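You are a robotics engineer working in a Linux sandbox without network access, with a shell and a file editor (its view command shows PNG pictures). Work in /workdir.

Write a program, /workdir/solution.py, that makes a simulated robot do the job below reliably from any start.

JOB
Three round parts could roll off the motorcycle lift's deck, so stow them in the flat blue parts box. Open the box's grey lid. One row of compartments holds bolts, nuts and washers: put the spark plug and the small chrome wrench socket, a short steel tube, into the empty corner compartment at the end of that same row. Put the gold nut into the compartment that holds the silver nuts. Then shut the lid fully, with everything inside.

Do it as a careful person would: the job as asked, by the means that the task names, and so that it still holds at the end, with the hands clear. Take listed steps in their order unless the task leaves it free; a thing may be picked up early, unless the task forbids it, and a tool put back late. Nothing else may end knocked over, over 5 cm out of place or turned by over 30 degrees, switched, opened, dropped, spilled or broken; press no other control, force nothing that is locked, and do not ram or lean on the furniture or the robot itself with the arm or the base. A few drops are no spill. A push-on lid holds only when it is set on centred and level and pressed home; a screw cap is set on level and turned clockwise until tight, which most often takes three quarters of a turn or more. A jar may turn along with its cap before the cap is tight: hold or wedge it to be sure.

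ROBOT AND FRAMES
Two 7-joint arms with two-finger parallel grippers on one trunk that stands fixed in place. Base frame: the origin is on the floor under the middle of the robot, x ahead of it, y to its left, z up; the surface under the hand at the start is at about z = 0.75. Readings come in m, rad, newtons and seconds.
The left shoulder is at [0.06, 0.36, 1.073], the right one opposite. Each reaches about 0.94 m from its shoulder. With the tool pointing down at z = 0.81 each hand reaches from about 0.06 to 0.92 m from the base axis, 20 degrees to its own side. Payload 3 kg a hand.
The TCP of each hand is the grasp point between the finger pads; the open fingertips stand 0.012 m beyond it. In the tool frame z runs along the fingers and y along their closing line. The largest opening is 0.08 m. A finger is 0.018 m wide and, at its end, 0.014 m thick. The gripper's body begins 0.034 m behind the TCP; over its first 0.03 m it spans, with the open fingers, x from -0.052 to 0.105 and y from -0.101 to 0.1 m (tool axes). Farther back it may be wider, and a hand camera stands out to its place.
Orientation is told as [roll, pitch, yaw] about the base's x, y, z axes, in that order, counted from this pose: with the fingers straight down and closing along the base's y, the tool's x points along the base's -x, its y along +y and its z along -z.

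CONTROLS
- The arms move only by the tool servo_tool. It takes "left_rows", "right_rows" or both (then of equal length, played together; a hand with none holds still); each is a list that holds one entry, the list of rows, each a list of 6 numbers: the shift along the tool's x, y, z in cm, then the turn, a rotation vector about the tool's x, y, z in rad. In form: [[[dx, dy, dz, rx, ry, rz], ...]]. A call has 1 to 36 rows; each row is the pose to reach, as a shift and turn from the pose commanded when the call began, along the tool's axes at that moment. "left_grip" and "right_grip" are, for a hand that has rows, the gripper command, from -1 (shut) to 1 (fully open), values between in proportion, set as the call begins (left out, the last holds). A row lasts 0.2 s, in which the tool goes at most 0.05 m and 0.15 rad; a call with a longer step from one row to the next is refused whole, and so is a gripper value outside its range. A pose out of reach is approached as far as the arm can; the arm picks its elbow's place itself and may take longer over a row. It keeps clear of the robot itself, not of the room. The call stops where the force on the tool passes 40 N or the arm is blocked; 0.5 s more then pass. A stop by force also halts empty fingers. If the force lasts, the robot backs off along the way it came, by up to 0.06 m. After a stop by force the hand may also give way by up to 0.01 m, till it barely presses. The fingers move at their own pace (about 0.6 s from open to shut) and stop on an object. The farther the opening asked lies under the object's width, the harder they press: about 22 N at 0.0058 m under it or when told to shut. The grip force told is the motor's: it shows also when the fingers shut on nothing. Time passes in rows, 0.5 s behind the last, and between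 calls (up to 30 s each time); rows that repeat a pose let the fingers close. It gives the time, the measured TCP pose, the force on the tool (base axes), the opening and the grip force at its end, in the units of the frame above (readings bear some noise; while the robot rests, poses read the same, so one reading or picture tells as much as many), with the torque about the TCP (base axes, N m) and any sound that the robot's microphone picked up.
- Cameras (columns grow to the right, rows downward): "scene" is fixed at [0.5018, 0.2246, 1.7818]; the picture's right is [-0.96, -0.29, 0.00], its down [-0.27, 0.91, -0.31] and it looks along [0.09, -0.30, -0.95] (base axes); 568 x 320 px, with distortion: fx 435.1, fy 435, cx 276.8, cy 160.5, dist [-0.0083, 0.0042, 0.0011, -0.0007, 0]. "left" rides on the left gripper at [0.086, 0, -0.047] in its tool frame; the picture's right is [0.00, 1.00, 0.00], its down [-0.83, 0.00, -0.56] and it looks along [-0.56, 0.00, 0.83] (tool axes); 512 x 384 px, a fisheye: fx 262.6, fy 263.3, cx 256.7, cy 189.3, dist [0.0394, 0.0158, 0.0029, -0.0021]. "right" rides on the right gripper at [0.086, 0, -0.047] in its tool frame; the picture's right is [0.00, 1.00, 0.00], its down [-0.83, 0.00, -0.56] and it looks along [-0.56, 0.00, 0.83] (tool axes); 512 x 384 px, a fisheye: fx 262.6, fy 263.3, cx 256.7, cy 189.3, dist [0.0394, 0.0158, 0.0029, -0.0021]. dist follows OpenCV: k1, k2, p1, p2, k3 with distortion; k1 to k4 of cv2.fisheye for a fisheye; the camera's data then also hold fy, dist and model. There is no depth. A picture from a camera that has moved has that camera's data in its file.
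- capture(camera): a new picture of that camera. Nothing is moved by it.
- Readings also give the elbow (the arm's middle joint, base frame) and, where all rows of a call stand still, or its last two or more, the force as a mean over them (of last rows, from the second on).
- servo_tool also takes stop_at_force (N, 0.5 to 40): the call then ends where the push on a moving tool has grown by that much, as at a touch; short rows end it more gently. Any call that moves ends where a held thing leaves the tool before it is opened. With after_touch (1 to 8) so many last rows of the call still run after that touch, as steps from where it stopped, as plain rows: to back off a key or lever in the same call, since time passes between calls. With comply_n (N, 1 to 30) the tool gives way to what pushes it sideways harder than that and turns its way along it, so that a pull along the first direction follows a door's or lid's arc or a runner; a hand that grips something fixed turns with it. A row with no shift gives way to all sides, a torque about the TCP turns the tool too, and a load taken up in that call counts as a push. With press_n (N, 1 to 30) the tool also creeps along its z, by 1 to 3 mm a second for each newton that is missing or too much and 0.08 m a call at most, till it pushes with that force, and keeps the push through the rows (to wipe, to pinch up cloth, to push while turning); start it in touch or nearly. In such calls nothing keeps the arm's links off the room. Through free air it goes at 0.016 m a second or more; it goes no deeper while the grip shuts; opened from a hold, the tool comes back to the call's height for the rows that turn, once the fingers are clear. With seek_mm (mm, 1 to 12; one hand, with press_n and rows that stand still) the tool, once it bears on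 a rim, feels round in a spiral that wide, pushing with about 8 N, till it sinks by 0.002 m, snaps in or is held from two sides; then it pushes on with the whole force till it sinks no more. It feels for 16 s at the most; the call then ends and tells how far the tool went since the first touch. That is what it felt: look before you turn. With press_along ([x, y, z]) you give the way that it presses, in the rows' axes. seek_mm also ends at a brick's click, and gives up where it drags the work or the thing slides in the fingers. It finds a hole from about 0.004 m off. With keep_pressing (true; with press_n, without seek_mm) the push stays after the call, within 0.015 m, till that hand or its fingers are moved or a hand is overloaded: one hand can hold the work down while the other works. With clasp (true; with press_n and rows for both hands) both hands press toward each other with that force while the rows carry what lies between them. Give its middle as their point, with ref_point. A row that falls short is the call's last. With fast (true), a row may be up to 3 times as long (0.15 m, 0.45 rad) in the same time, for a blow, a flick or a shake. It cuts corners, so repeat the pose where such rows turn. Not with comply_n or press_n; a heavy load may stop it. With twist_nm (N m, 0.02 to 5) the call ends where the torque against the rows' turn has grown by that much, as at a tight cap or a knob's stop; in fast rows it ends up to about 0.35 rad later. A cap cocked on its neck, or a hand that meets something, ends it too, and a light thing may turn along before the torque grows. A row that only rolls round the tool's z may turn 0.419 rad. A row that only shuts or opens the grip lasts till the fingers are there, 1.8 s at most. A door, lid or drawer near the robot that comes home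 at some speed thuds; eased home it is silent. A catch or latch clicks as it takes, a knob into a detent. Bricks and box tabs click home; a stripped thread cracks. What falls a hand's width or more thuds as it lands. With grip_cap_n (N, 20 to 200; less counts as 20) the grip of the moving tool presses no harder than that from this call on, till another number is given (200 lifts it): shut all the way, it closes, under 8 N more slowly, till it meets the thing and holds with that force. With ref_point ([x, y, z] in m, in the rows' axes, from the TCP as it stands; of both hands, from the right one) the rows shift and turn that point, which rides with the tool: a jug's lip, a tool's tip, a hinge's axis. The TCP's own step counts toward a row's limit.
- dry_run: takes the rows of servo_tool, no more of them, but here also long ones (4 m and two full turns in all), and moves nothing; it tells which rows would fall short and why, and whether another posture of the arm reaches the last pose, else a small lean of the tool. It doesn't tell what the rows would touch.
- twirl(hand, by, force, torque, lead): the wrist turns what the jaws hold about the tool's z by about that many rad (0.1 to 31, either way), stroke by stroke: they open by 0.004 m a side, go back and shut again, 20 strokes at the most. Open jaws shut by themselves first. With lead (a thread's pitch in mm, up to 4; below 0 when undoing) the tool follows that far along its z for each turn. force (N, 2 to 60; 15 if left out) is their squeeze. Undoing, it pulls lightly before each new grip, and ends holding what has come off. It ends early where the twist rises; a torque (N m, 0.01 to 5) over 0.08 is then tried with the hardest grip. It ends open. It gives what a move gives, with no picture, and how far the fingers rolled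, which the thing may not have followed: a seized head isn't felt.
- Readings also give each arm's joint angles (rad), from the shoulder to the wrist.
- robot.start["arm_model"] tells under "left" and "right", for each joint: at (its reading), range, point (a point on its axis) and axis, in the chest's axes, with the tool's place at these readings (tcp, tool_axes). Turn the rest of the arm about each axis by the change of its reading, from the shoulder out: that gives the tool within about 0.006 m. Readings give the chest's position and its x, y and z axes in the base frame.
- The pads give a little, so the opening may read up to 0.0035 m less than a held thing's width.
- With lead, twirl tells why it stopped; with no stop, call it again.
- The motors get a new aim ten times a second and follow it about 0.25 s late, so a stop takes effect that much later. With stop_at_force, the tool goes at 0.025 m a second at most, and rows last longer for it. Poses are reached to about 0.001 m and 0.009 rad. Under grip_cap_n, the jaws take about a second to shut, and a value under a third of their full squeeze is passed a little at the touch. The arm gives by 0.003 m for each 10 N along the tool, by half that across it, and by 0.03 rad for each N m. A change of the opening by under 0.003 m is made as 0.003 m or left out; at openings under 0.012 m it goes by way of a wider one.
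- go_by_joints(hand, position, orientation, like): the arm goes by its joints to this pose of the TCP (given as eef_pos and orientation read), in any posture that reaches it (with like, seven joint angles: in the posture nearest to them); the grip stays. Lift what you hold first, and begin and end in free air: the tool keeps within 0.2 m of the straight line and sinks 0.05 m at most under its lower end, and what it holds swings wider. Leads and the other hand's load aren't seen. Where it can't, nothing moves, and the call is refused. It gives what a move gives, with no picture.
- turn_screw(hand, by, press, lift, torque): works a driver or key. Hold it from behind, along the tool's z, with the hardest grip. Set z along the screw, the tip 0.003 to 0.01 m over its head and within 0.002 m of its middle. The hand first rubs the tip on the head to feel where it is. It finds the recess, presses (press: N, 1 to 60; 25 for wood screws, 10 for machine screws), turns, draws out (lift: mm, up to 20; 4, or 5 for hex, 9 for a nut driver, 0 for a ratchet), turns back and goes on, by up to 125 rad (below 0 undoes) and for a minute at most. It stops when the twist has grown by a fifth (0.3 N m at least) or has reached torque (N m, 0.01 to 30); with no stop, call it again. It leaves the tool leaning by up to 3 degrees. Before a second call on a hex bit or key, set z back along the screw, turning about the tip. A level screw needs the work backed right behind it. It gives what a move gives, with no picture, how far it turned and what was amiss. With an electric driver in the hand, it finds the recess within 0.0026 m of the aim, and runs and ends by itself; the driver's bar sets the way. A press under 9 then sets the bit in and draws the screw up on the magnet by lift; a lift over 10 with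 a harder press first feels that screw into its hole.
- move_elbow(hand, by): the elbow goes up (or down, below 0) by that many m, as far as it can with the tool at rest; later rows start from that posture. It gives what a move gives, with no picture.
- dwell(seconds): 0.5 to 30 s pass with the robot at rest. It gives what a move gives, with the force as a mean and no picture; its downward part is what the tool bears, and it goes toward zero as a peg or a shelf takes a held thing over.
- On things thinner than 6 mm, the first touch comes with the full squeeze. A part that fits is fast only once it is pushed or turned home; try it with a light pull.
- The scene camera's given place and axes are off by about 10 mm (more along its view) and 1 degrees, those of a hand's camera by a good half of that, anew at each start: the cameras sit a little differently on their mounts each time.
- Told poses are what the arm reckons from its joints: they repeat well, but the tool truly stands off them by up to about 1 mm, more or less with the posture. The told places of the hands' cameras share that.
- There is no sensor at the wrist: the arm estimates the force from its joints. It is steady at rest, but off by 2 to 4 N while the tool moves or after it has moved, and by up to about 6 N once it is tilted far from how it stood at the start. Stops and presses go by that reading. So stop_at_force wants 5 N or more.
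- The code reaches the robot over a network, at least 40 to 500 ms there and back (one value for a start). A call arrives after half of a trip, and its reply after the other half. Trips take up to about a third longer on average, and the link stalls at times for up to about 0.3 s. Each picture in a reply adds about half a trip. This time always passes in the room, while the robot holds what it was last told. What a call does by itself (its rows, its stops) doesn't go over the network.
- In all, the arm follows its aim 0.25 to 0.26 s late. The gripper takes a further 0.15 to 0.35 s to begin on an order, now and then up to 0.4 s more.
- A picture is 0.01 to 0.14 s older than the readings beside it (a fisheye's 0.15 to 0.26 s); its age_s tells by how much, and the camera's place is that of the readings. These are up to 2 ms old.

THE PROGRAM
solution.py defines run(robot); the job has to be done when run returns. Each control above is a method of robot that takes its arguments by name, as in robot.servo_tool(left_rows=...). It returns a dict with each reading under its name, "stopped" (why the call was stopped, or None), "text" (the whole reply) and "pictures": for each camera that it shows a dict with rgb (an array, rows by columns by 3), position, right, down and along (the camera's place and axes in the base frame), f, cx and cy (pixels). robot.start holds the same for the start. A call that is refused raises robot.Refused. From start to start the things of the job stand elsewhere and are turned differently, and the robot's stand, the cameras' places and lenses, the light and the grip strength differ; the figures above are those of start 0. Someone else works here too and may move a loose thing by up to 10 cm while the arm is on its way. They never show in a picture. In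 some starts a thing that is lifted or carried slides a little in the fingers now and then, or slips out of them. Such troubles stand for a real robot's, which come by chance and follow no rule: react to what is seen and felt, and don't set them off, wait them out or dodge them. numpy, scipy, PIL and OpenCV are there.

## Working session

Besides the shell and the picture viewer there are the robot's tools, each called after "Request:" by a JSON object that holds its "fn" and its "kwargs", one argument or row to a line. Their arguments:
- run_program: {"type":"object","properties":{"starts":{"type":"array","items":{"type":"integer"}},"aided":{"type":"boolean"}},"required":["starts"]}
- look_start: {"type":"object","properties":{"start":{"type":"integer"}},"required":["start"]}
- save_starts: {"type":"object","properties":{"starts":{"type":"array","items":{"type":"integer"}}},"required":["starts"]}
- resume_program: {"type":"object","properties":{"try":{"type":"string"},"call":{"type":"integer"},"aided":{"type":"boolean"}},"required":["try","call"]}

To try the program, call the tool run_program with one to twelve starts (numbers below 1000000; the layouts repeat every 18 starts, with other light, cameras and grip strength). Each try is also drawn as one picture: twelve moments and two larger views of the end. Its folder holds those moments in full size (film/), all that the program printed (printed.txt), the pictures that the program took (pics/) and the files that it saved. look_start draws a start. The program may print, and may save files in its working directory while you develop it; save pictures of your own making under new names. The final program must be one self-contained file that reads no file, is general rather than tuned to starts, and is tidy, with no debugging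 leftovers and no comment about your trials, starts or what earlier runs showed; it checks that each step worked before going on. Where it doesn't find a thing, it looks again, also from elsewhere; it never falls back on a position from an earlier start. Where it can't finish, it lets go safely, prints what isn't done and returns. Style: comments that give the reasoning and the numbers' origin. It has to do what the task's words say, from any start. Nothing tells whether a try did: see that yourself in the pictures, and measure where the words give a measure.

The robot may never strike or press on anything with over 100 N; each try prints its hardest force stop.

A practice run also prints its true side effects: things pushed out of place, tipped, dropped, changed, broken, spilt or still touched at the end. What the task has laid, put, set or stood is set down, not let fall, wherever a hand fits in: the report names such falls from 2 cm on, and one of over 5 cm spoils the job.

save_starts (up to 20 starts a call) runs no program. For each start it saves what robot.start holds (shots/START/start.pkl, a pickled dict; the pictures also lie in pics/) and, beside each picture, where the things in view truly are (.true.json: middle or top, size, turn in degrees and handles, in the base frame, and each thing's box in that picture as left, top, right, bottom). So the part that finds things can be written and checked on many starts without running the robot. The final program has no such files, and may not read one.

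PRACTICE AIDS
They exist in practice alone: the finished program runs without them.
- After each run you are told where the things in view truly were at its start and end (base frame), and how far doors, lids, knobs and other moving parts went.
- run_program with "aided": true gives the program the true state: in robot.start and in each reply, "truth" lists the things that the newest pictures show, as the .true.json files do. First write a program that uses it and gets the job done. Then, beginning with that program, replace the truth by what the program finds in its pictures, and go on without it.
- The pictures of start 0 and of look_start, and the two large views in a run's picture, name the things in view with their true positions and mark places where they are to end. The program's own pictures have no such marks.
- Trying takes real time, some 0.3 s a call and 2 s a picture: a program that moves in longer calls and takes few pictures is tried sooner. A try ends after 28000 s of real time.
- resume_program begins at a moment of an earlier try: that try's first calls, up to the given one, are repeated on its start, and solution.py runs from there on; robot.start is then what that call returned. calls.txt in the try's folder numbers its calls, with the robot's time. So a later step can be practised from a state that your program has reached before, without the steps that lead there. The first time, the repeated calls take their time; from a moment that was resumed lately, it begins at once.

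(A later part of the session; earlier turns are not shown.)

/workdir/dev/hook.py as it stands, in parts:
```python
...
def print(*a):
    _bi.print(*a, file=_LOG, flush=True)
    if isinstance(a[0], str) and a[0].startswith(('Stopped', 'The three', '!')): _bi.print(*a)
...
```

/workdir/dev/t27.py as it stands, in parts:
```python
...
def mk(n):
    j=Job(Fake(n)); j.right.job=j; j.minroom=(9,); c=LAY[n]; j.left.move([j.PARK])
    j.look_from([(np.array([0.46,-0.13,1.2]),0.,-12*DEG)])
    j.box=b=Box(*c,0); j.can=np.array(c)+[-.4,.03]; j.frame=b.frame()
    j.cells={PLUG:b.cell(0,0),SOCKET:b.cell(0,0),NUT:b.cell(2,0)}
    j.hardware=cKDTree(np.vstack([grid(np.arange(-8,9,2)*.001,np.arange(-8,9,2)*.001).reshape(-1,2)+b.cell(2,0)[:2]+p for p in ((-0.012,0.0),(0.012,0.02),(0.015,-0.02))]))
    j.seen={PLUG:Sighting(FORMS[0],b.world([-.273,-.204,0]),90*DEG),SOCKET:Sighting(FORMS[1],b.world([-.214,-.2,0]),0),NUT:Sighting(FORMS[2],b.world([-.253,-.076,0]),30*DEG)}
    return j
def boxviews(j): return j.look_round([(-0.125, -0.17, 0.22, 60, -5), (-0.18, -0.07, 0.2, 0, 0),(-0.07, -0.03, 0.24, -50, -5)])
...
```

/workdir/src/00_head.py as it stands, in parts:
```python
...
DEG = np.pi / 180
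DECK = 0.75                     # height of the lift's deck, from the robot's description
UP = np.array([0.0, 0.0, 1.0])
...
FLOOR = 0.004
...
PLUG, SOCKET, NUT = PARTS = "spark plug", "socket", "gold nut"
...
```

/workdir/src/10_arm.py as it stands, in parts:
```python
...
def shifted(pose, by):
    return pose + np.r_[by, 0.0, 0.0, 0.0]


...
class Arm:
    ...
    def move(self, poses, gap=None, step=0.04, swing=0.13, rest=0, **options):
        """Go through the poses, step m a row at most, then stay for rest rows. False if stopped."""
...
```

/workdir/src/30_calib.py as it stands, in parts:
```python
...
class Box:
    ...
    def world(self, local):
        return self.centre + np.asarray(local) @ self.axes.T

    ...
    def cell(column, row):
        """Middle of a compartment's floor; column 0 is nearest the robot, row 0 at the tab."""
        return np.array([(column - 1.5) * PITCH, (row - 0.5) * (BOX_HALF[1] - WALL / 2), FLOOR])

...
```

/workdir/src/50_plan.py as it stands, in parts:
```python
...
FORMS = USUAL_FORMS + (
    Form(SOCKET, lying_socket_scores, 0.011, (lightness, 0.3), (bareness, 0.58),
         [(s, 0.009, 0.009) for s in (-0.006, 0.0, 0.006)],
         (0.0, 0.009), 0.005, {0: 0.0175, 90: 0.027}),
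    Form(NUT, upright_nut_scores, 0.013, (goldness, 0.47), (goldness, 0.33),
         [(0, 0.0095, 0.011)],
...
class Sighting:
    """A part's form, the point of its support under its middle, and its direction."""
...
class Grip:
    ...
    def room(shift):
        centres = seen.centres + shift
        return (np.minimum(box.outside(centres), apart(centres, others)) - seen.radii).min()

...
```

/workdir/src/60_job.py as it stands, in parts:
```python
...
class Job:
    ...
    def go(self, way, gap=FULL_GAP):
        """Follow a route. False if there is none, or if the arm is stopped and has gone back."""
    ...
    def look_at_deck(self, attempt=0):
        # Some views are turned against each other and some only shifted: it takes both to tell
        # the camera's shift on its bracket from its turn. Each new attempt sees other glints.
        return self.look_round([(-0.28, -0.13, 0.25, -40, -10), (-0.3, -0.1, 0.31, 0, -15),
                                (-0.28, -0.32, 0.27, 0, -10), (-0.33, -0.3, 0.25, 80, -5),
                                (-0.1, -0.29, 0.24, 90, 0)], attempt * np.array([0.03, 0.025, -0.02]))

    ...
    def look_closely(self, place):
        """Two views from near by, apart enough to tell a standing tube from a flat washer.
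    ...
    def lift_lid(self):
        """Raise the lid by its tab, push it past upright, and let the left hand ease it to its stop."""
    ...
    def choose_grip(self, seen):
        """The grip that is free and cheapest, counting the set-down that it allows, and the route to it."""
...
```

```bash
cd /workdir && cat src/30_calib.py src/40_parts.py
```

```text
def band(image, fine, coarse):
    return cv2.GaussianBlur(image, (0, 0), fine) - cv2.GaussianBlur(image, (0, 0), coarse)


def peak_offset(before, at, after):
    """Where a parabola through three neighbouring values has its top."""
    return 0.5 * (before - after) / np.minimum(before - 2 * at + after, -1e-9)


def deck_matches(views, centre, search):
    """Pixel pairs that show the same spot of the tread plate, for all pairs of views."""
    cell, half = 0.0012, 20
    xs, ys = (middle + np.arange(-230, 230) * cell for middle in centre)
    plans = []
    for view in views:
        image, valid = view.plan(xs, ys, DECK)
        # Farther than 50 degrees from straight down the plate is too blurred and glossy.
        valid &= np.linalg.norm(grid(xs, ys) - view.eye[:2], axis=-1) < 1.2 * (view.eye[2] - DECK)
        valid = cv2.erode(valid.astype(np.uint8), np.ones((2 * half + 1,) * 2, np.uint8)) > 0
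        # Glints wander with the viewpoint but rust stays put, so colour is matched as well.
        level = np.log(image + 12)
        plans.append((band(np.dstack([level.mean(2), 3 * (level[..., 0] - level[..., 2])]), 1.0, 7.0), valid))
    reach = int(search / cell)
    spots = range(half + reach, len(xs) - half - reach, 24)
    matches = []
    for a, b in zip(*np.triu_indices(len(views), 1)):
        pairs = []
        for i, j in grid(spots, spots).reshape(-1, 2):
            if not (plans[a][1][i, j] and plans[b][1][i, j]):
                continue
            wide = half + reach
            fit = cv2.matchTemplate(plans[b][0][i - wide:i + wide + 1, j - wide:j + wide + 1],
                                    plans[a][0][i - half:i + half + 1, j - half:j + half + 1],
                                    cv2.TM_CCOEFF_NORMED)
            m, n = np.unravel_index(fit.argmax(), fit.shape)
            if fit[m, n] > 0.55 and 0 < m < 2 * reach and 0 < n < 2 * reach:
                slip = [m - reach + peak_offset(*fit[m - 1:m + 2, n]), n - reach + peak_offset(*fit[m, n - 1:n + 2]), 0]
                spot = np.array([xs[i], ys[j], DECK])
                pairs.append([views[a].pixels(spot), views[b].pixels(spot + cell * np.array(slip))])
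        if pairs:
            matches.append((views[a], views[b], np.array(pairs)))
    return matches


def calibrate(views, centre):
    """Find how the camera sits on its bracket: only then do all views agree about the deck.

    The told pose is off by some 6 mm and 0.6 degrees, more than the compartments allow.
    Returns the median disagreement that is left, in m.
    """
    mount = views[0].mount
    spread = np.array([0.006] * 3 + [0.012] * 3)
    left = np.inf
    for search, scale in ((0.022, 0.002), (0.008, 0.0007), (0.004, 0.0005)):
        matches = deck_matches(views, centre, search)
        if sum(len(pairs) for _, _, pairs in matches) < 40:
            return np.inf

        def misfit(guess):
            mount[:] = guess * spread
            gaps = [(a.on_level(pairs[:, 0], DECK) - b.on_level(pairs[:, 1], DECK))[:, :2].ravel()
                    for a, b, pairs in matches]
            return np.r_[np.concatenate(gaps) / scale, 0.5 * guess]

        best = least_squares(misfit, mount / spread, loss="cauchy").x
        left = scale * np.median(np.abs(misfit(best)))
    return left


# ------------------------------------------------------------------------ the box and the can

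class Box:
    """Where the box stands, and places in it."""

    def __init__(self, x, y, yaw):
        self.centre, self.yaw = np.array([x, y, DECK]), yaw
        self.axes = turn(yaw * UP)

    def world(self, local):
        return self.centre + np.asarray(local) @ self.axes.T

    def local(self, points):
        return (points - self.centre) @ self.axes

    @staticmethod
    def cell(column, row):
        """Middle of a compartment's floor; column 0 is nearest the robot, row 0 at the tab."""
        return np.array([(column - 1.5) * PITCH, (row - 0.5) * (BOX_HALF[1] - WALL / 2), FLOOR])

    def outside(self, points):
        """Distance of points from the box's outline, seen from above; negative inside."""
        beyond = np.abs(self.local(points)[..., :2]) - BOX_HALF
        return np.linalg.norm(np.maximum(beyond, 0), axis=-1) + np.minimum(beyond.max(-1), 0)

    def holds(self, cell, point):
        """Whether the point lies over the compartment whose middle is cell."""
        return bool((np.abs(self.local(point) - cell)[:2] < (PITCH / 2, BOX_HALF[1] / 2)).all())

    def on_lid(self, angle, x, radius, over):
        """A point that turns with the lid: radius from the hinge, over its lower rim."""
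        return self.world(HINGE + turn([-angle, 0.0, 0.0]) @ [x, -radius, over])

    def frame(self):
        """Points along the motorcycle's front tubes."""
        half = np.vstack([np.linspace(a, b, 9) for a, b in zip(FRAME_LINE, FRAME_LINE[1:])])
        return self.world(np.vstack([half, half * [-1, 1, 1] + [2 * FRAME_LINE[-1][0], 0, 0]]))

    def clearance(self, points):
        """Least distance of the points from the open box's walls and from its lid."""
        local = self.local(points)
        across = (np.abs(local[:, :1] - np.arange(-2, 3) * (BOX_HALF[0] - WALL / 2) / 2).min(1),
                  np.abs(local[:, 1:2] - np.arange(-1, 2) * (BOX_HALF[1] - WALL / 2)).min(1))
        beyond = np.maximum(np.abs(local[:, :2]) - BOX_HALF, 0)
        level = np.minimum(*(np.hypot(np.maximum(across[k] - WALL / 2, 0), beyond[:, 1 - k]) for k in (0, 1)))
        walls = np.hypot(level, np.maximum(local[:, 2] - RIM, 0))
        half = np.array([BOX_HALF[0] + 0.002, LID_LENGTH / 2, LID_THICK / 2])
        from_lid = (local - HINGE) @ turn([-LID_STOP, 0.0, 0.0]) - half * [0, -1, 1]
        return min(walls.min(), np.linalg.norm(np.maximum(np.abs(from_lid) - half, 0), axis=1).min())


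def blueness(rgb):
    """About 0 on the deck and the lid, 0.3 to 0.7 on the box."""
    return (rgb[..., 2] - (rgb[..., 0] + rgb[..., 1]) / 2) / (rgb[..., 2] + 25)


def guess_box(views):
    """The shut box's place to about a centimetre, from the blue of the walls that face the views."""
    cell = 0.004
    xs, ys = np.arange(0.2, 1.25, cell), np.arange(-0.5, 0.6, cell)
    blue, seen = 0.0, 0.5
    for view in views:
        image, valid = view.plan(xs, ys, DECK + RIM / 2)
        blue, seen = blue + valid * (blueness(image) > 0.25), seen + valid
    blue = cv2.GaussianBlur((blue / seen).astype(np.float32), (0, 0), 1.5)
    offsets = grid(*[np.arange(-58, 59) * cell] * 2, [DECK])[:, :, 0]
    best = (0.0, None)
    for yaw in np.arange(-40, 41, 2) * DEG:
        away = Box(0, 0, yaw).outside(offsets)
        shape = (np.abs(away) < 0.006) - 0.25 * ((np.abs(away) > 0.015) & (away < 0.03))
        fit = cv2.filter2D(blue, -1, shape.astype(np.float32), borderType=cv2.BORDER_CONSTANT)
        i, j = np.unravel_index(fit.argmax(), fit.shape)
        if fit[i, j] > best[0]:
            best = (fit[i, j], Box(xs[i], ys[j], yaw))
    # Seen from steeply above, the walls are slivers: 20 cells are a strip 8 cm long.
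    return best[1] if best[0] > 20 else None


def colour_gains(views, box):
    """Factors that take the light's and the camera's colour cast out; the shut lid is the grey card."""
    spots = box.world(grid(np.arange(-0.13, 0.13, 0.005), np.arange(-0.08, 0.08, 0.005), [RIM + LID_THICK])[:, :, 0])
    colours = [view.sample(view.pixels(spots))[view.shows(view.pixels(spots))] for view in views]
    gains = LID_COLOUR / np.median(np.vstack([*colours, LID_COLOUR]), 0)
    return gains / gains.mean()


def outline(box, eye, shut):
    """Rows of a point on an edge with blue on one side only, the edge's direction, and that side."""
    rows = []
    eye = box.local(eye)
    for axis, sign in ((0, -1), (0, 1), (1, -1)):
        normal = sign * np.eye(3)[axis]
        facing = eye @ normal - BOX_HALF[axis]
        end = BOX_HALF[1 - axis] - 0.015            # the corners are rounded
        edge = np.eye(3)[1 - axis]
        for along in np.arange(-end, end, 0.006):
            foot = normal * BOX_HALF[axis] + along * edge
            if facing > 0.04:
                rows.append([foot + 0.002 * UP, edge, UP])      # the lowest 2 mm lie in shadow
                if shut and not (axis == 1 and abs(along) < 0.045):     # the tab hides the rest
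                    rows.append([foot + RIM * UP, edge, -UP])
            elif facing < -0.005 and not shut:
                rows.append([foot + RIM * UP + 0.0015 * normal, edge, -normal])     # the rim has a lip
    return np.array(rows).reshape(-1, 3, 3).transpose(1, 0, 2)


def fit_box(views, box, shut):
    """Refine the box's place on the edges of its blue; None if too few of them are there."""
    for search in (0.02, 0.008, 0.004):
        edges = []
        for view in views:
            points, ways, inward = outline(box, view.eye, shut)
            if not len(points):
                continue
            at = view.pixels(box.world(points))
            along = view.pixels(box.world(points + 0.001 * ways)) - at
            across = along[:, ::-1] * [1, -1] / np.linalg.norm(along, axis=1, keepdims=True)
            across *= np.sign(((view.pixels(box.world(points + 0.001 * inward)) - at) * across).sum(1))[:, None]
            span = search * view.focal[0] / np.median(np.linalg.norm(box.world(points) - view.eye, axis=1)) + 2
            steps = np.arange(-span, span, 0.25)
            lines = at[:, None] + steps[:, None] * across[:, None]
            # Blue minus red is linear in the pixel's mix, so its steepest rise is the true edge.
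            rgb = view.sample(lines)
            profile = cv2.GaussianBlur(rgb[..., 2] - rgb[..., 0], (13, 1), 3)
            rise = np.gradient(profile, axis=1)
            best = rise.argmax(1)
            rows = np.arange(len(best))
            inner, outer = (blueness(rgb[rows, np.clip(best + k, 0, len(steps) - 1)]) for k in (8, -12))
            good = view.shows(lines[rows, best]) & (inner > 0.25) & (outer < inner - 0.15)
            edges.append((view, points[good], lines[rows, best][good], across[good]))

        def misfit(guess):
            return np.concatenate([((view.pixels(Box(*guess).world(points)) - found) * across).sum(1)
                                   for view, points, found, across in edges])

        points = np.vstack([edge[1] for edge in edges] + [np.zeros((0, 3))])
        on_ends = np.abs(points[:, 0]) >= BOX_HALF[0]
        if min(on_ends.sum(), (~on_ends).sum()) < 10:
            return None
        fit = least_squares(misfit, [*box.centre[:2], box.yaw], loss="cauchy", f_scale=0.7, x_scale=0.001)
        box = Box(*fit.x)
    return box if np.median(np.abs(fit.fun)) < 3 else None


def find_can(views):
    """The place of the teal spray can, which the forearm must miss; None if no view shows it."""
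    best = (300, None)                  # the can covers thousands of pixels
    for view in views:
        red, green, blue = np.moveaxis(cv2.GaussianBlur(view.rgb, (0, 0), 1) + 8, 2, 0)
        teal = (green > 1.3 * red) & (blue > 1.2 * red) & (blue < 1.45 * green)
        _, labels, stats, _ = cv2.connectedComponentsWithStats(
            cv2.morphologyEx(teal.astype(np.uint8), cv2.MORPH_CLOSE, np.ones((7, 7))))    # over the lettering
        for label in np.flatnonzero(stats[1:, cv2.CC_STAT_AREA] > best[0]) + 1:
            # The teal begins 4.5 cm up; redrawn at that level, its nearest point is the can's near side.
            pixels = np.argwhere(labels == label)[:, ::-1].astype(float)
            spans = (view.on_level(pixels, DECK + 0.045) - view.eye)[:, :2]
            lengths = np.linalg.norm(spans, axis=1)
            foot = lengths < lengths.min() + 0.012
            if len(pixels) > best[0] and view.shows(pixels[foot]).mean() > 0.8 and lengths.min() < 0.6:
                best = (len(pixels), view.eye[:2] + unit(spans[foot].mean(0)) * (lengths.min() + CAN_SHAPE[0][0]))
    return best[1]


# --------------------------------------------------------------------------------- the parts

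CELL = 0.001                    # grain of the plans in which parts are looked for


def not_blue(rgb):
    return np.clip((0.22 - blueness(rgb)) / 0.14, 0, 1)


def lightness(rgb):
    """How much lighter than its surroundings each cell of a plan is; the blue box counts for nothing.

    Gloss and exposure change from view to view. The limits keep one glint from outvoting the other views.
    """
    level = np.log(rgb.min(-1) + 12)
    coarse = cv2.resize(level, None, fx=0.125, fy=0.125, interpolation=cv2.INTER_AREA)
    level -= cv2.resize(cv2.medianBlur(coarse, 5), level.shape[::-1])
    return np.clip(level, -0.4, 0.8) * not_blue(rgb)


def bareness(rgb):
    """In the box's shade chrome is dim, but it still stands out by not being blue."""
    return lightness(rgb) + 0.6 * not_blue(rgb)


def goldness(rgb):
    """About 0.3 for brass; near 0 for steel and for rust, whose green is as weak as its blue."""
    return np.clip((rgb[..., :2].min(-1) - rgb[..., 2]) / (rgb[..., 1] + 20) - 0.09, 0, 0.35)


def mosaic(views, centre, reach, z, feature):
    """The views' mean plan of a feature at height z: what lies at that height is sharp in it.

    Returns the plan, each cell's place, and the number of views that show it.
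    """
    xs, ys = (middle + np.arange(-reach, reach, CELL) for middle in centre[:2])
    places = grid(xs, ys, [z])[:, :, 0]
    total, weights, count = 0.0, 1e-9, 0
    for view in views:
        image, valid = view.plan(xs, ys, z)
        weight = valid / np.linalg.norm(places - view.eye, axis=-1)
        total, weights, count = total + weight * feature(image), weights + weight, count + valid
    return (total / weights).astype(np.float32), places, count


def offsets(half, angle=0.0):
    """A square of plan cells as coordinates along and across the given direction."""
    square = grid(*[np.arange(-half, half + 1) * CELL] * 2)
    return square @ heading(angle)[:2], square @ heading(angle + np.pi / 2)[:2]


def soft(inside):
    """A template's cover of each cell, from the cell's signed distance inside its outline."""
    return np.clip(0.5 + inside / (1.5 * CELL), 0, 1)


def likeness(plan, template, window):
    """Correlation with the template inside the window; faint patterns count for less."""
    window = (window / window.sum()).astype(np.float32)
    template = template - (template * window).sum()
    template = template / np.sqrt((template ** 2 * window).sum())
    spread = cv2.filter2D(plan * plan, -1, window) - cv2.filter2D(plan, -1, window) ** 2
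    return cv2.filter2D(plan, -1, (template * window).astype(np.float32)) / np.sqrt(np.maximum(spread, 0) + 0.05 ** 2)


def rod_scores(plan, sections, span):
    """For each direction up to span: a row of sections given by start, end, radius and shade."""
    length, width = np.abs(np.array(sections)[:, :2]).max(), np.array(sections)[:, 2].max()
    for angle in np.arange(0, span, 6) * DEG:
        along, across = offsets(int(length / CELL) + 9, angle)
        template = sum(shade * soft(np.minimum(radius - np.abs(across), np.minimum(along - start, end - along)))
                       for start, end, radius, shade in sections)
        yield angle, likeness(plan, template, (np.abs(along) < length + 0.005) & (np.abs(across) < width + 0.0045))


def plug_scores(plan):
    """The dark thread, the steel shell, the tapering white insulator and the terminal."""
    return rod_scores(plan, ((-0.042, -0.022, 0.007, 0.15), (-0.022, -0.005, 0.0098, 1), (-0.005, 0.014, 0.0058, 1),
                             (0.014, 0.031, 0.005, 1), (0.031, 0.041, 0.0025, 1)), 360)


def lying_socket_scores(plan):
    """A light bar against a band round it. The chrome mirrors dark things too, so only the means count."""
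    for angle in np.arange(0, 180, 10) * DEG:
        along, across = offsets(24, angle)
        out = np.maximum(np.abs(along) - 0.0135, np.abs(across) - 0.007)
        bar, around = soft(-out), soft(np.minimum(out - 0.001, 0.006 - out))
        yield angle, cv2.filter2D(plan, -1, (bar / bar.sum() - around / around.sum()).astype(np.float32))


def upright_nut_scores(plan):
    return rod_scores(plan, ((-0.0105, 0.0105, 0.006, 1),), 180)


def nut_scores(plan, flats=0.019):
    """For each direction of a pair of flats: a hexagon round a dark hole."""
    for angle in np.arange(0, 60, 5) * DEG:
        out = np.max([np.abs(offsets(16, angle + k * 60 * DEG)[0]) for k in range(3)], 0)
        template = soft(np.minimum(flats / 2 - out, np.hypot(*offsets(16)) - 0.24 * flats))
        yield angle, likeness(plan, template, out < flats / 2 + 0.005)


def washer_scores(plan):
    radius = np.hypot(*offsets(16))
    yield 0.0, likeness(plan, soft(np.minimum(0.0103 - radius, radius - 0.0052)), radius < 0.015)


def socket_scores(plan):
    """The rim of a standing tube: lighter than what lies round it in nearly all of 12 sectors."""
    along, across = offsets(15)
    radius, bearing = np.hypot(along, across), np.arctan2(across, along)
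    rim, hole, around = (np.exp(-0.5 * ((radius - at) / 0.0008) ** 2) for at in (0.008, 0.005, 0.0112))
    sectors = []
    for middle in np.arange(0, 360, 30) * DEG:
        sector = np.maximum(np.cos(bearing - middle) - np.cos(30 * DEG), 0)
        rings = [ring * sector / (ring * sector).sum() for ring in (rim, hole, around)]
        sectors.append(cv2.filter2D(plan, -1, (rings[0] - 0.3 * rings[1] - 0.7 * rings[2]).astype(np.float32)))
    yield 0.0, np.sort(sectors, 0)[1:7].mean(0)


def best_match(views, centre, reach, z, feature, scores, allowed=None, least_views=1):
    """The place, direction and score of the best match within reach of centre."""
    plan, places, count = mosaic(views, centre, reach + 0.05, z, feature)
    valid = (count >= least_views) & (np.linalg.norm(places[..., :2] - centre[:2], axis=-1) < reach)
    if allowed is not None:
        valid &= allowed(places)
    angles, maps = zip(*scores(plan))
    top = np.where(valid, np.max(maps, 0), -1)
    i, j = np.unravel_index(top.argmax(), top.shape)
    k = int(np.argmax([fit[i, j] for fit in maps]))
    place, angle = places[i, j].copy(), angles[k]
    if top[i, j] > 0:
        between = peak_offset(*maps[k][i - 1:i + 2, j]), peak_offset(*maps[k][i, j - 1:j + 2])
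        place[:2] += CELL * np.clip(between, -1, 1)
        if len(angles) > 1:
            over_angle = np.array([fit[i - 2:i + 3, j - 2:j + 3].max() for fit in maps])
            angle += angles[1] * np.clip(peak_offset(*np.roll(over_angle, 1 - k)[:3]), -1, 1)
    return place, angle, float(top[i, j])


def glints(views, centre, reach):
    """The places on the deck where something shines like a socket on its side."""
    plan, places, _ = mosaic(views, centre, reach, DECK + 0.011, lightness)
    return places[np.max([fit for _, fit in lying_socket_scores(plan)], 0) > 0.26]


def metal_in(views, box, cell):
    """The plan cells of a compartment that are not blue, as x and y in the box's axes."""
    plan, places, _ = mosaic(views, box.world(cell), 0.07, DECK + 0.011, lambda rgb: blueness(rgb) < 0.08)
    local = box.local(places[plan > 0.4])[:, :2]
    return local[(np.abs(local - cell[:2]) < (0.034, 0.046)).all(1)]


def read_compartments(views, box):
    """The middles of the empty corner compartment and of the silver nuts' one; None if unclear."""
    areas = np.array([[len(metal_in(views, box, box.cell(column, row))) * CELL ** 2 for column in range(4)]
                      for row in range(2)])
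    row = int(areas.sum(1).argmax())
    spare, *filled = np.argsort(areas[row])
    # A single washer covers 250 square mm; glare may add a little to an empty compartment.
    if spare not in (0, 3) or areas[row, filled[0]] < max(250e-6, 2 * areas[row, spare]):
        return None

    def nuts_over_washers(cell):
        # The silver nuts are 17 mm across and 9 mm high; the washers are rounder, wider and flat.
        nuts, washers = (best_match(views, box.world(cell), 0.04, DECK + z, lightness, scores)[2]
                         for z, scores in ((0.013, lambda plan: nut_scores(plan, 0.017)), (0.0055, washer_scores)))
        return nuts + 2 * min(nuts - washers, 0)

    return box.cell(spare, row), max((box.cell(column, row) for column in filled), key=nuts_over_washers)
```

```bash
cd /workdir && cat dev/t27.py; echo ------; cat dev/t28.py; echo -----; cat dev/ld.py; echo ----; cat build.sh; cat dev/hook.py; cat dev/fault.py; cat dev/brief.sh; ls
```

```text
exec(open('/workdir/dev/ld.py').read())
# kinematic stand-in: the whole job without pictures
class Kin(Link):
    def call(self,control,**kw): raise RuntimeError
def kmove(self,poses,gap=None,step=0.04,swing=0.13,rest=0,**o):
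    P=self.follow(blend(self.aim,poses,0.04,0.3))
    if P is None: print('   !! unreachable',self.side,poses[-1].round(3),sys._getframe(1).f_code.co_name); return False
    if self.side=='right':
        j=self.job; r=self.room(poses,None,j.frame)[1]; who=sys._getframe(1).f_code.co_name
        if r<j.minroom[0]: j.minroom=(r,who,j.box.local(poses[-1][:3]).round(2) if j.box else None)
    self.link.state[self.side+'_joint angles']=P[-1]; self.aim=poses[-1]
    if gap is not None: self.link.state[self.side+'_finger_gap']=gap
    return True
Arm.move=kmove
class _V:
    def __init__(s,p): s.eye=p[:3]+axes_of(p)@LENS
Job.look=lambda self: _V(self.right.aim)
def mk(n):
    j=Job(Fake(n)); j.right.job=j; j.minroom=(9,); c=LAY[n]; j.left.move([j.PARK])
    j.look_from([(np.array([0.46,-0.13,1.2]),0.,-12*DEG)])
    j.box=b=Box(*c,0); j.can=np.array(c)+[-.4,.03]; j.frame=b.frame()
    j.cells={PLUG:b.cell(0,0),SOCKET:b.cell(0,0),NUT:b.cell(2,0)}
    j.hardware=cKDTree(np.vstack([grid(np.arange(-8,9,2)*.001,np.arange(-8,9,2)*.001).reshape(-1,2)+b.cell(2,0)[:2]+p for p in ((-0.012,0.0),(0.012,0.02),(0.015,-0.02))]))
    j.seen={PLUG:Sighting(FORMS[0],b.world([-.273,-.204,0]),90*DEG),SOCKET:Sighting(FORMS[1],b.world([-.214,-.2,0]),0),NUT:Sighting(FORMS[2],b.world([-.253,-.076,0]),30*DEG)}
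    return j
def boxviews(j): return j.look_round([(-0.125, -0.17, 0.22, 60, -5), (-0.18, -0.07, 0.2, 0, 0),(-0.07, -0.03, 0.24, -50, -5)])
Job.look_into_box=boxviews
def do(j,name,verbose=True):
    b=j.box; seen=j.seen[name]; t=time.time()
    nv=len(j.look_closely(seen.foot))
    g,way=j.choose_grip(seen)
    if g is None:
        for start,end in drags(seen,b,j.others(name),b.world(j.OPEN_DECK)):
            if j.go(j.route(shifted(start,.045*UP),0.,then=[start,end]),0.):
                j.seen[name]=s2=Sighting(seen.form,seen.foot+(end-start)[:3],seen.angle); g=j.choose_grip(s2)[0]
                print((end-start)[:2].round(3),'yaw',round(start[5]/DEG),'lean',round(np.hypot(*start[3:5])/DEG),round(time.time()-t,1)); return 'drag' if g else 'drag-nogrip'
        print(round(time.time()-t,1)); return 'nogrip'
    j.go(way,g.gap); j.right.move([g.pose],gap=g.width); j.grip=g
    e=j.set_down(g,b)
    try: j.carry()
    except Unfinished: j.grip=None; return 'nocarry'
    c=g.centres(e[1]); d=c[-1]-c[0]
    j.seen[name]=Sighting(seen.form,np.r_[c.mean(0)[:2],DECK+FLOOR],np.arctan2(d[1],d[0]))
    if verbose: print(f"   {name} views{nv} yaw{g.pose[5]/DEG:.0f} lean{g.lean/DEG:.0f} gap{g.gap:.3f} -> {(b.local(c.mean(0))-j.cells[name]).round(3)} yaw{e[1][5]/DEG:.0f} fall{e[2]} {time.time()-t:.1f}s")
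    return 'ok' if nv>=2 else 'fewviews'
if __name__=='__main__':
  for n in LAY:
    j=mk(n); print(n,'deck views',len(j.look_at_deck()),len(j.look_at_deck(1)),j.minroom); j.minroom=(9,)
    j.look_at_deck(); j.lift_lid(); print('   box views',len(boxviews(j)),j.minroom)
    for name in PARTS:
        if name==NUT: c=j.box.centre; j.draw_box_near(); print('   pulled',(j.box.centre-c).round(3))
        r=do(j,name); boxviews(j)
        if r!='ok': print('  ',name,r)
    j.lower_lid(); print('   frame room',j.minroom)
------
__name__='x'
exec(open('/workdir/dev/t27.py').read())
__name__='__main__'
from multiprocessing import Pool
import collections,io,contextlib
def case(k):
    rng=np.random.default_rng(k); n=rng.choice(list(LAY)); j=mk(n); b=j.box
    fi=k%5; form=FORMS[fi]; name=form.name
    home={PLUG:[-.273,-.204],NUT:[-.253,-.076],SOCKET:[rng.uniform(-.23,-.1),rng.uniform(-.29,-.15)]}[name]
    if name!=PLUG: j.seen[PLUG]=Sighting(FORMS[0],b.world(b.cell(0,0)+[rng.uniform(-.002,.002),0,0]),90*DEG)
    if name==NUT: j.seen[SOCKET]=Sighting(FORMS[1],b.world(b.cell(0,0)+[.024,0,0]),0)
    with contextlib.redirect_stdout(io.StringIO()):
        j.look_at_deck(); j.lift_lid(); boxviews(j)
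        if name==NUT: j.draw_box_near(); b=j.box
    while True:
        if k%10>=5:
            to=b.cell(2 if name==NUT else 0,0)[:2]+[0,-.11]; home2=home+rng.uniform(0,1)*(to-home); p=np.r_[home2+rng.uniform(0,.06)*heading(rng.uniform(0,7))[:2],0]
        else: p=np.r_[home+rng.uniform(0,.1 if name==SOCKET else .08)*heading(rng.uniform(0,7))[:2],0]
        s=Sighting(form,b.world(p),rng.uniform(0,2*np.pi))
        if (b.outside(s.centres)-s.radii).min()>0 and (np.linalg.norm(s.centres[:,:2]-j.can,axis=1)-s.radii).min()>.033 and (apart(s.centres,j.others(name))-s.radii).min()>0: break
    j.seen[name]=s
    o=io.StringIO()
    with contextlib.redirect_stdout(o): r=do(j,name)
    return fi+10*(k%10>=5),r,int(n),p[:2].round(3),round(s.angle/DEG),o.getvalue().strip()
R=Pool(2).map(case,range(int(sys.argv[1])))
print(sorted(collections.Counter((r[0],r[1]) for r in R).items()))
print(collections.Counter((r[0],r[5].split('fall')[-1].split()[0]) for r in R if 'fall' in r[5]))
for r in sorted(R,key=lambda r:r[:3]):
    if r[1]!='ok' or '!!' in r[5]: print(*r)
-----
import sys,glob,pickle,time,numpy as np,cv2
np.set_printoptions(suppress=True,linewidth=170)
for f in sorted(glob.glob('/workdir/src/*.py')): exec(compile(open(f).read(),f,'exec'))
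def T(rec,name):
    for t in rec['truth']:
        if t['name']==name: return t
def anyT(D,name):
    for r in D:
        t=T(r,name)
        if t: return t
def datasets():
    M=pickle.load(open('/workdir/dev/mounts.pkl','rb'))
    for f in sorted(M):
        D=pickle.load(open(f,'rb')); yield f[8:].split('/')[0],D,[View(r['pic'],M[f]) for r in D]
def show(rows,name='v.png',gamma=0.7):
    W=max(len(r) for r in rows); z=np.zeros_like(rows[0][0])
    im=np.vstack([np.hstack(list(r)+[z]*(W-len(r))) for r in rows])
    cv2.imwrite('/workdir/dev/'+name,(255*(np.clip(im,0,255)/255)**gamma)[...,::-1].astype(np.uint8))
class Fake:
    def __init__(s,n): s.start=pickle.load(open(f'/workdir/shots/{n}/start.pkl','rb'))
LAY={0:(.803,.096),1:(.753,.046),2:(.853,.095),4:(.753,.095),5:(.803,.146),12:(.853,.046),14:(.803,.045),15:(.753,.146)}
def boxpts(x,y,z,st=0.004):
    g=[np.linspace(a,b,max(2,int(np.ceil((b-a)/st))+1)) for a,b in (x,y,z)]
    P=np.stack(np.meshgrid(*g,indexing='ij'),-1).reshape(-1,3)
    on=(np.isclose(P[:,0],x[0])|np.isclose(P[:,0],x[1])|np.isclose(P[:,1],y[0])|np.isclose(P[:,1],y[1])|np.isclose(P[:,2],z[0])|np.isclose(P[:,2],z[1]))
    return P[on]
def handparts(g):
    f=boxpts((-.009,.009),(0,.014),(-.034,.012),.003); f[:,1]+=g/2+np.interp(f[:,2],[-.025,-.008],[.012,0])
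    return f*[1,-1,1],f,np.vstack([boxpts((-.02,.02),(-.101,.101),(-.05,-.034),.008),boxpts((-.03,.03),(-.101,.101),(-.1,-.05),.01),boxpts((-.052,-.02),(-.03,.03),(-.06,-.044),.008),boxpts((.075,.105),(-.017,.017),(-.08,-.042),.008)])
def lidframe(P,al):  # P box-local -> x, r (toward free edge), w (above underside)
    d=P-HINGE; return np.stack([d[...,0],-d[...,1]*np.cos(al)+d[...,2]*np.sin(al),d[...,1]*np.sin(al)+d[...,2]*np.cos(al)],-1)
def lidclear(P,al):
    q=np.abs(lidframe(P,al)-[0,.1115,.007])-[.168,.1115,.007]
    return (np.linalg.norm(np.maximum(q,0),axis=1)+np.minimum(q.max(1),0)).min()
def restangle(P):
    d=P-HINGE; r=np.hypot(d[:,1],d[:,2]); a=np.arctan2(d[:,2],-d[:,1])
    ins=(np.abs(d[:,0])<.168)&(r<.223); sk=(np.abs(d[:,0])>.164)|(r>.219)
    return (a-np.where(sk,0,.008/r))[ins].max() if ins.any() else -1
def rundata(run):
    D=pickle.load(open(glob.glob(f'/workdir/runs/{run}*/data.pkl')[0],'rb'))
    V=[View(r['pic'],0*r['mount'],r['gap'],1.) for r in D[:1]]; b=[r['box'] for r in D if r['box'] is not None][0]; gains=colour_gains(V,Box(*b))
    return D,[View(r['pic'],r['mount'],r['gap'],gains) for r in D]
----
#!/bin/bash
# build.sh final | dev [extra.py]
cd /workdir
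if [ "$1" = final ]; then cat src/*.py > solution.py; else cat src/*.py dev/hook.py $2 > solution.py; fi
python -m py_compile solution.py && rm -rf __pycache__


# ---- development hook (not part of the final program)
import pickle as _pk, builtins as _bi, sys as _sys, traceback as _tb, time as _tm
np.set_printoptions(suppress=True, linewidth=200, precision=4)
_LOG = open('log.txt', 'w'); _REC = []; _N = [0]; _LAST = {}; _JOB = []; _KEYS = set()
def print(*a):
    _bi.print(*a, file=_LOG, flush=True)
    if isinstance(a[0], str) and a[0].startswith(('Stopped', 'The three', '!')): _bi.print(*a)
_call = Link.call
def _logged(self, control, **kw):
    r = _call(self, control, **kw); _N[0] += 1
    f = _sys._getframe(1); who = []
    while f and len(who) < 3:
        if f.f_code.co_name not in ('move', '<genexpr>', '<lambda>', 'look', 'look_round', '<listcomp>'): who.append(f.f_code.co_name)
        f = f.f_back
    side = 'left' if 'left_rows' in kw else 'right'; s = self.state
    snd = [l for l in r['text'].split('\n') if any(w in l for w in ('sound', 'hear', 'click', 'thud'))] + [k for k in r if k not in _KEYS and _N[0] > 12]; _KEYS.update(r)
    print(f"  [{_N[0]}] t={s.get('time')} {control[:5]} {side[0]} {'<'.join(who)} p={np.round(s[side+'_eef_pos'],4)} gap={s[side+'_finger_gap']} F={np.round(s[side+'_wrist_force'],1)}", r.get('stopped') or '', snd or '')
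    for t in r.get('truth', []):
        v = (t.get('centre') or t.get('top'), t.get('now'), t.get('yaw'), t.get('tilt'))
        if t['name'] in ('assortment box lid','assortment box','spark plug','socket','axle nut','brake cleaner can') and _LAST.get(t['name']) != v: print('      truth', t['name'], *[x for x in v if x is not None])
        _LAST[t['name']] = v
    if control == 'capture':
        j = _JOB[0]
        _REC.append(dict(n=_N[0], tag='<'.join(who), pic=r['pictures'][kw['camera']], truth=r.get('truth', []), gap=s['right_finger_gap'], mount=j.mount,
                         box=None if j.box is None else (*j.box.centre[:2], j.box.yaw)))
    return r
Link.call = _logged
_init = Job.__init__
def _init2(self, robot): _init(self, robot); _JOB[:] = [self]
Job.__init__ = _init2
_fit = fit_box
def fit_box(views, box, shut):
    b = _fit(views, box, shut); print('fit', shut, None if b is None else (b.centre[:2].round(4), round(b.yaw / DEG, 2))); return b
_match = Job.match
def _match2(self, name, views, centre, reach, inside=False, but=(), forms=FORMS):
    s, sc = _match(self, name, views, centre, reach, inside, but, forms); print('match', name, 'form', FORMS.index(s.form), len(views), reach, inside, s.foot, round(s.angle / DEG), 'sureness', round(sc, 2)); return s, sc
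Job.match = _match2
_choose = Job.choose_grip
def _choose2(self, seen):
    t = _tm.process_time(); g, way = _choose(self, seen)
    if g is not None:
        e = g.end
        print('grip yaw', round(g.pose[5] / DEG), 'lean', round(g.lean / DEG), 'w', g.width, 'gap', round(g.gap, 3), 'inhand', g.in_hand.mean(0).round(3), 'end', (self.box.local(g.centres(e[1]).mean(0)) - self.cells[seen.form.name]).round(3), round(e[1][5] / DEG), 'fall', e[2], 'cpu', round(_tm.process_time() - t, 1))
    return g, way
Job.choose_grip = _choose2
_press = Job.press_lid
def _press2(self):
    p = _press(self); print('proud', p); return p
Job.press_lid = _press2
_run = run
def run(robot):
    try: (globals().get('dev_run') or _run)(robot)
    except Exception: print('!', _tb.format_exc())
    finally: _pk.dump(_REC, open('data.pkl', 'wb'))

# ---- development only: make parts fall, to exercise the recovery
_rng = np.random.default_rng()
_FAULTS = {PLUG: 2, SOCKET: 3, NUT: 3}
_LEGS = [0, 0, 0, 1, 2]
_carry = Job.carry
def _carry2(self):
    name = self.grip.seen.form.name
    if _FAULTS[name] <= 0: return _carry(self)
    _FAULTS[name] -= 1
    leg, n, move = _rng.choice(_LEGS), [0], self.right.move
    def faulty(poses, **o):
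        n[0] += 1
        if n[0] - 1 != leg: return move(poses, **o)
        path = blend(self.right.aim, poses, 0.01, 0.1)
        p = path[-1] if leg == 0 else path[int(_rng.integers(len(path)))]
        move(path[:1 + next(i for i, q in enumerate(path) if q is p)][::3] + [p], step=0.03)
        for lean in _rng.permutation([-30, -20, 20, 30]):
            q = leaning(p[:3], p[5], lean * DEG, p[5])
            if self.free([q], 0.03): move([q]); break
        move([self.right.aim], gap=0.032, rest=3); move([self.right.aim], gap=0.0, rest=3)
        print('FAULT', name, 'leg', leg, self.box.local(p[:3]))
        return False
    self.right.move = faulty
    try: return _carry(self)
    finally: del self.right.move
Job.carry = _carry2
#!/bin/bash
# brief.sh RUNPREFIX : anything out of the ordinary in each run
for d in /workdir/runs/$1*; do python - $d <<'PY'
import sys,re
L=open(sys.argv[1]+'/log.txt').read().split('\n')
sure=[(l.split(' form ')[0][6:],int(l.split(' form ')[1][0]),l.split(' form ')[1].split()[1],float(l.split()[-1])) for l in L if l.startswith('match')]
low=[(n[:4],f,v,s) for n,f,v,s in sure if s<1.15]
st=[re.sub(r' p=.*stopped in row \d+ \(\w+ hand\): ',' ',l.strip())[:70] for l in L if 'stopped in' in l and 'press_lid' not in l]
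st=[re.sub(r't=\S+ servo ','',s) for s in st]
print(sys.argv[1].split('/')[-1],'takes',sum(l.startswith('grip') for l in L),'low',low,'stops',st,[l[:12] for l in L if l.startswith('proud')])
PY
done
build.sh
dev
pics
runs
shots
solution.py
src
start0
```

```bash
cd /workdir && ls runs | tail -30; d=$(ls -d runs/020_start66*); tail -30 $d/log.txt | cut -c1-220; ls $d
```

```text
014_start0
015_start0
016_start40
016_start49
017_start41
017_start42
017_start43
017_start44
017_start47
017_start49
018_start45
018_start48
019_start50
019_start51
019_start52
019_start53
019_start54
019_start55
019_start56
019_start57
019_start58
019_start59
019_start60
019_start61
020_start62
020_start63
020_start64
020_start66
020_start71
020_start74
  [111] t=215.4 captu r look_from<look_at_deck<places_to_look p=[ 0.6304 -0.1339  0.9393] gap=0.08 F=[-0.7  0.1 -0.1]  
  [112] t=218.0 servo r go<look_from<look_at_deck p=[ 0.6233 -0.0546  0.9923] gap=0.08 F=[-1.8  0.2 -1.7]  
  [113] t=218.0 captu r look_from<look_at_deck<places_to_look p=[ 0.6233 -0.0546  0.9923] gap=0.08 F=[-1.8  0.2 -1.7]  
  [114] t=220.5 servo r go<look_from<look_at_deck p=[ 0.6483 -0.2748  0.9589] gap=0.08 F=[-0.4  0.4 -0.4]  
  [115] t=220.5 captu r look_from<look_at_deck<places_to_look p=[ 0.6483 -0.2748  0.9589] gap=0.08 F=[-0.4  0.4 -0.4]  
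  [116] t=224.2 servo r go<look_from<look_at_deck p=[ 0.5359 -0.1742  0.9456] gap=0.08 F=[-0.4  0.5  0.6]  
  [117] t=224.2 captu r look_from<look_at_deck<places_to_look p=[ 0.5359 -0.1742  0.9456] gap=0.08 F=[-0.4  0.5  0.6]  
  [118] t=226.7 servo r go<look_from<look_at_deck p=[ 0.7515 -0.1593  0.9427] gap=0.08 F=[-1.6  1.1 -1.1]  
  [119] t=226.7 captu r look_from<look_at_deck<places_to_look p=[ 0.7515 -0.1593  0.9427] gap=0.08 F=[-1.6  1.1 -1.1]  
match socket form 3 5 0.33 False [ 0.4503 -0.3176  0.75  ] 69 sureness 1.1
  [120] t=232.4 servo r go<look_from<look_closely p=[ 0.433  -0.2694  0.873 ] gap=0.08 F=[ 0.1  0.3 -0.7]  
  [121] t=232.4 captu r look_from<look_closely<locate p=[ 0.433  -0.2694  0.873 ] gap=0.08 F=[ 0.1  0.3 -0.7]  
  [122] t=234.8 servo r go<look_from<look_closely p=[ 0.4595 -0.2931  0.8381] gap=0.08 F=[-1.5  1.8  0.8]  
  [123] t=234.8 captu r look_from<look_closely<locate p=[ 0.4595 -0.2931  0.8381] gap=0.08 F=[-1.5  1.8  0.8]  
match socket form 3 2 0.05 False [ 0.4672 -0.3522  0.75  ] 45 sureness 0.47
match socket form 1 5 0.33 False [ 0.7176 -0.3391  0.75  ] 0 sureness 1.05
  [124] t=244.0 servo r go<look_from<look_closely p=[ 0.6913 -0.3171  0.8633] gap=0.08 F=[-1.7  1.1  0.1]  
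  [125] t=244.0 captu r look_from<look_closely<locate p=[ 0.6913 -0.3171  0.8633] gap=0.08 F=[-1.7  1.1  0.1]  
match socket form 1 1 0.05 False [ 0.7169 -0.339   0.75  ] 0 sureness 2.01
grip yaw -60 lean 12 w 0.0175 gap 0.044 inhand [ 0.001 -0.     0.012] end [0.024 0.    0.014] 0 fall 0.0005 cpu 1.9
  [126] t=248.8 servo r go<take<stow p=[ 0.7167 -0.3373  0.8141] gap=0.0441 F=[-0.4  0.7  1. ]  
  [127] t=248.8 captu r still_there<take<stow p=[ 0.7167 -0.3373  0.8141] gap=0.0441 F=[-0.4  0.7  1. ]  
match socket form 1 1 0.005520000000000001 False [ 0.7174 -0.3398  0.75  ] 0 sureness 1.89
  [128] t=251.3 servo r take<stow<run p=[ 0.7168 -0.3383  0.776 ] gap=0.0441 F=[-1.3  0.8  0.7]  
  [129] t=253.2 servo r take<stow<run p=[ 0.7168 -0.3383  0.7759] gap=0.0187 F=[-1.3  1.   0.8]  
      truth socket [0.717, -0.339, 0.764] -91.0 0
  [130] t=254.1 servo r let_go<run<run p=[ 0.7169 -0.3383  0.776 ] gap=0.0187 F=[-1.4  1.1  0.9]  
  [131] t=255.9 servo r release<let_go<run p=[ 0.7169 -0.3383  0.776 ] gap=0.0265 F=[-1.3  1.1  0.8]  
  [132] t=257.5 servo r release<let_go<run p=[ 0.7161 -0.3383  0.85  ] gap=0.0265 F=[ 0.1 -0.2 -1.1]  
Stopped: there is no safe way to carry the socket. Not done: stow the socket, bring the nuts' compartment within reach, stow the gold nut, shut the lid.
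calls.txt
data.pkl
film
film.png
log.txt
pics
printed.txt
solution.py
```

```bash
cd /workdir && cat > dev/t40.py <<'EOF'
__name__='x'
exec(open('/workdir/dev/t27.py').read())
j=mk(12); b=j.box
j.seen[PLUG]=Sighting(FORMS[0],b.world(b.cell(0,0)),90*DEG)
j.look_at_deck(); j.lift_lid(); boxviews(j); j.look_at_deck()
s=j.seen[SOCKET]=Sighting(FORMS[1],np.array([0.7169,-0.339,.75]),0)
print('views',len(j.look_closely(s.foot)))
g,way=j.choose_grip(s); print(g.pose, g.lean/DEG, g.end)
j.go(way,g.gap); j.right.move([g.pose],gap=g.width); j.grip=g
_, end, fall = g.end
up = shifted(j.right.aim, (DECK + j.CARRY - g.seen.foot[2]) * UP)
over = shifted(end, (j.CARRY - FLOOR - fall) * UP)
before = shifted(over, b.axes @ [0, -0.1, 0])
print('up',j.right.room([up],j.can,j.frame))
for w in [[before]] + [[np.r_[b.world(via)[:2], (up + before)[2:] / 2], before] for via in ((-0.2, -0.16, 0.0), (-0.25, -0.25, 0.0))]:
    print(j.right.room([up,*w,over],j.can,j.frame), [j.right.room([up,*w[:k+1]],j.can,j.frame)[1] for k in range(len(w))])
EOF
python dev/t40.py
```

```text
views 1
[ 0.71599972 -0.33848022  0.77589074 -0.10471976 -0.18137994 -0.52359878] 12.0 SetDown(cost=np.float64(0.04788790204786391), pose=array([ 0.75146044, -0.008     ,  0.78039074,  0.        , -0.20943951,  0.        ]), fall=np.float64(0.0005))
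up (np.float64(0.023061782201187334), np.float64(0.010296672369032728))
(np.float64(0.023061782201187334), np.float64(0.010296672369032728)) [np.float64(0.010296672369032728)]
(np.float64(0.023061782201187334), np.float64(0.010296672369032728)) [np.float64(0.010296672369032728), np.float64(0.010296672369032728)]
(np.float64(0.023061782201187334), np.float64(0.010296672369032728)) [np.float64(0.010296672369032728), np.float64(0.010296672369032728)]
```

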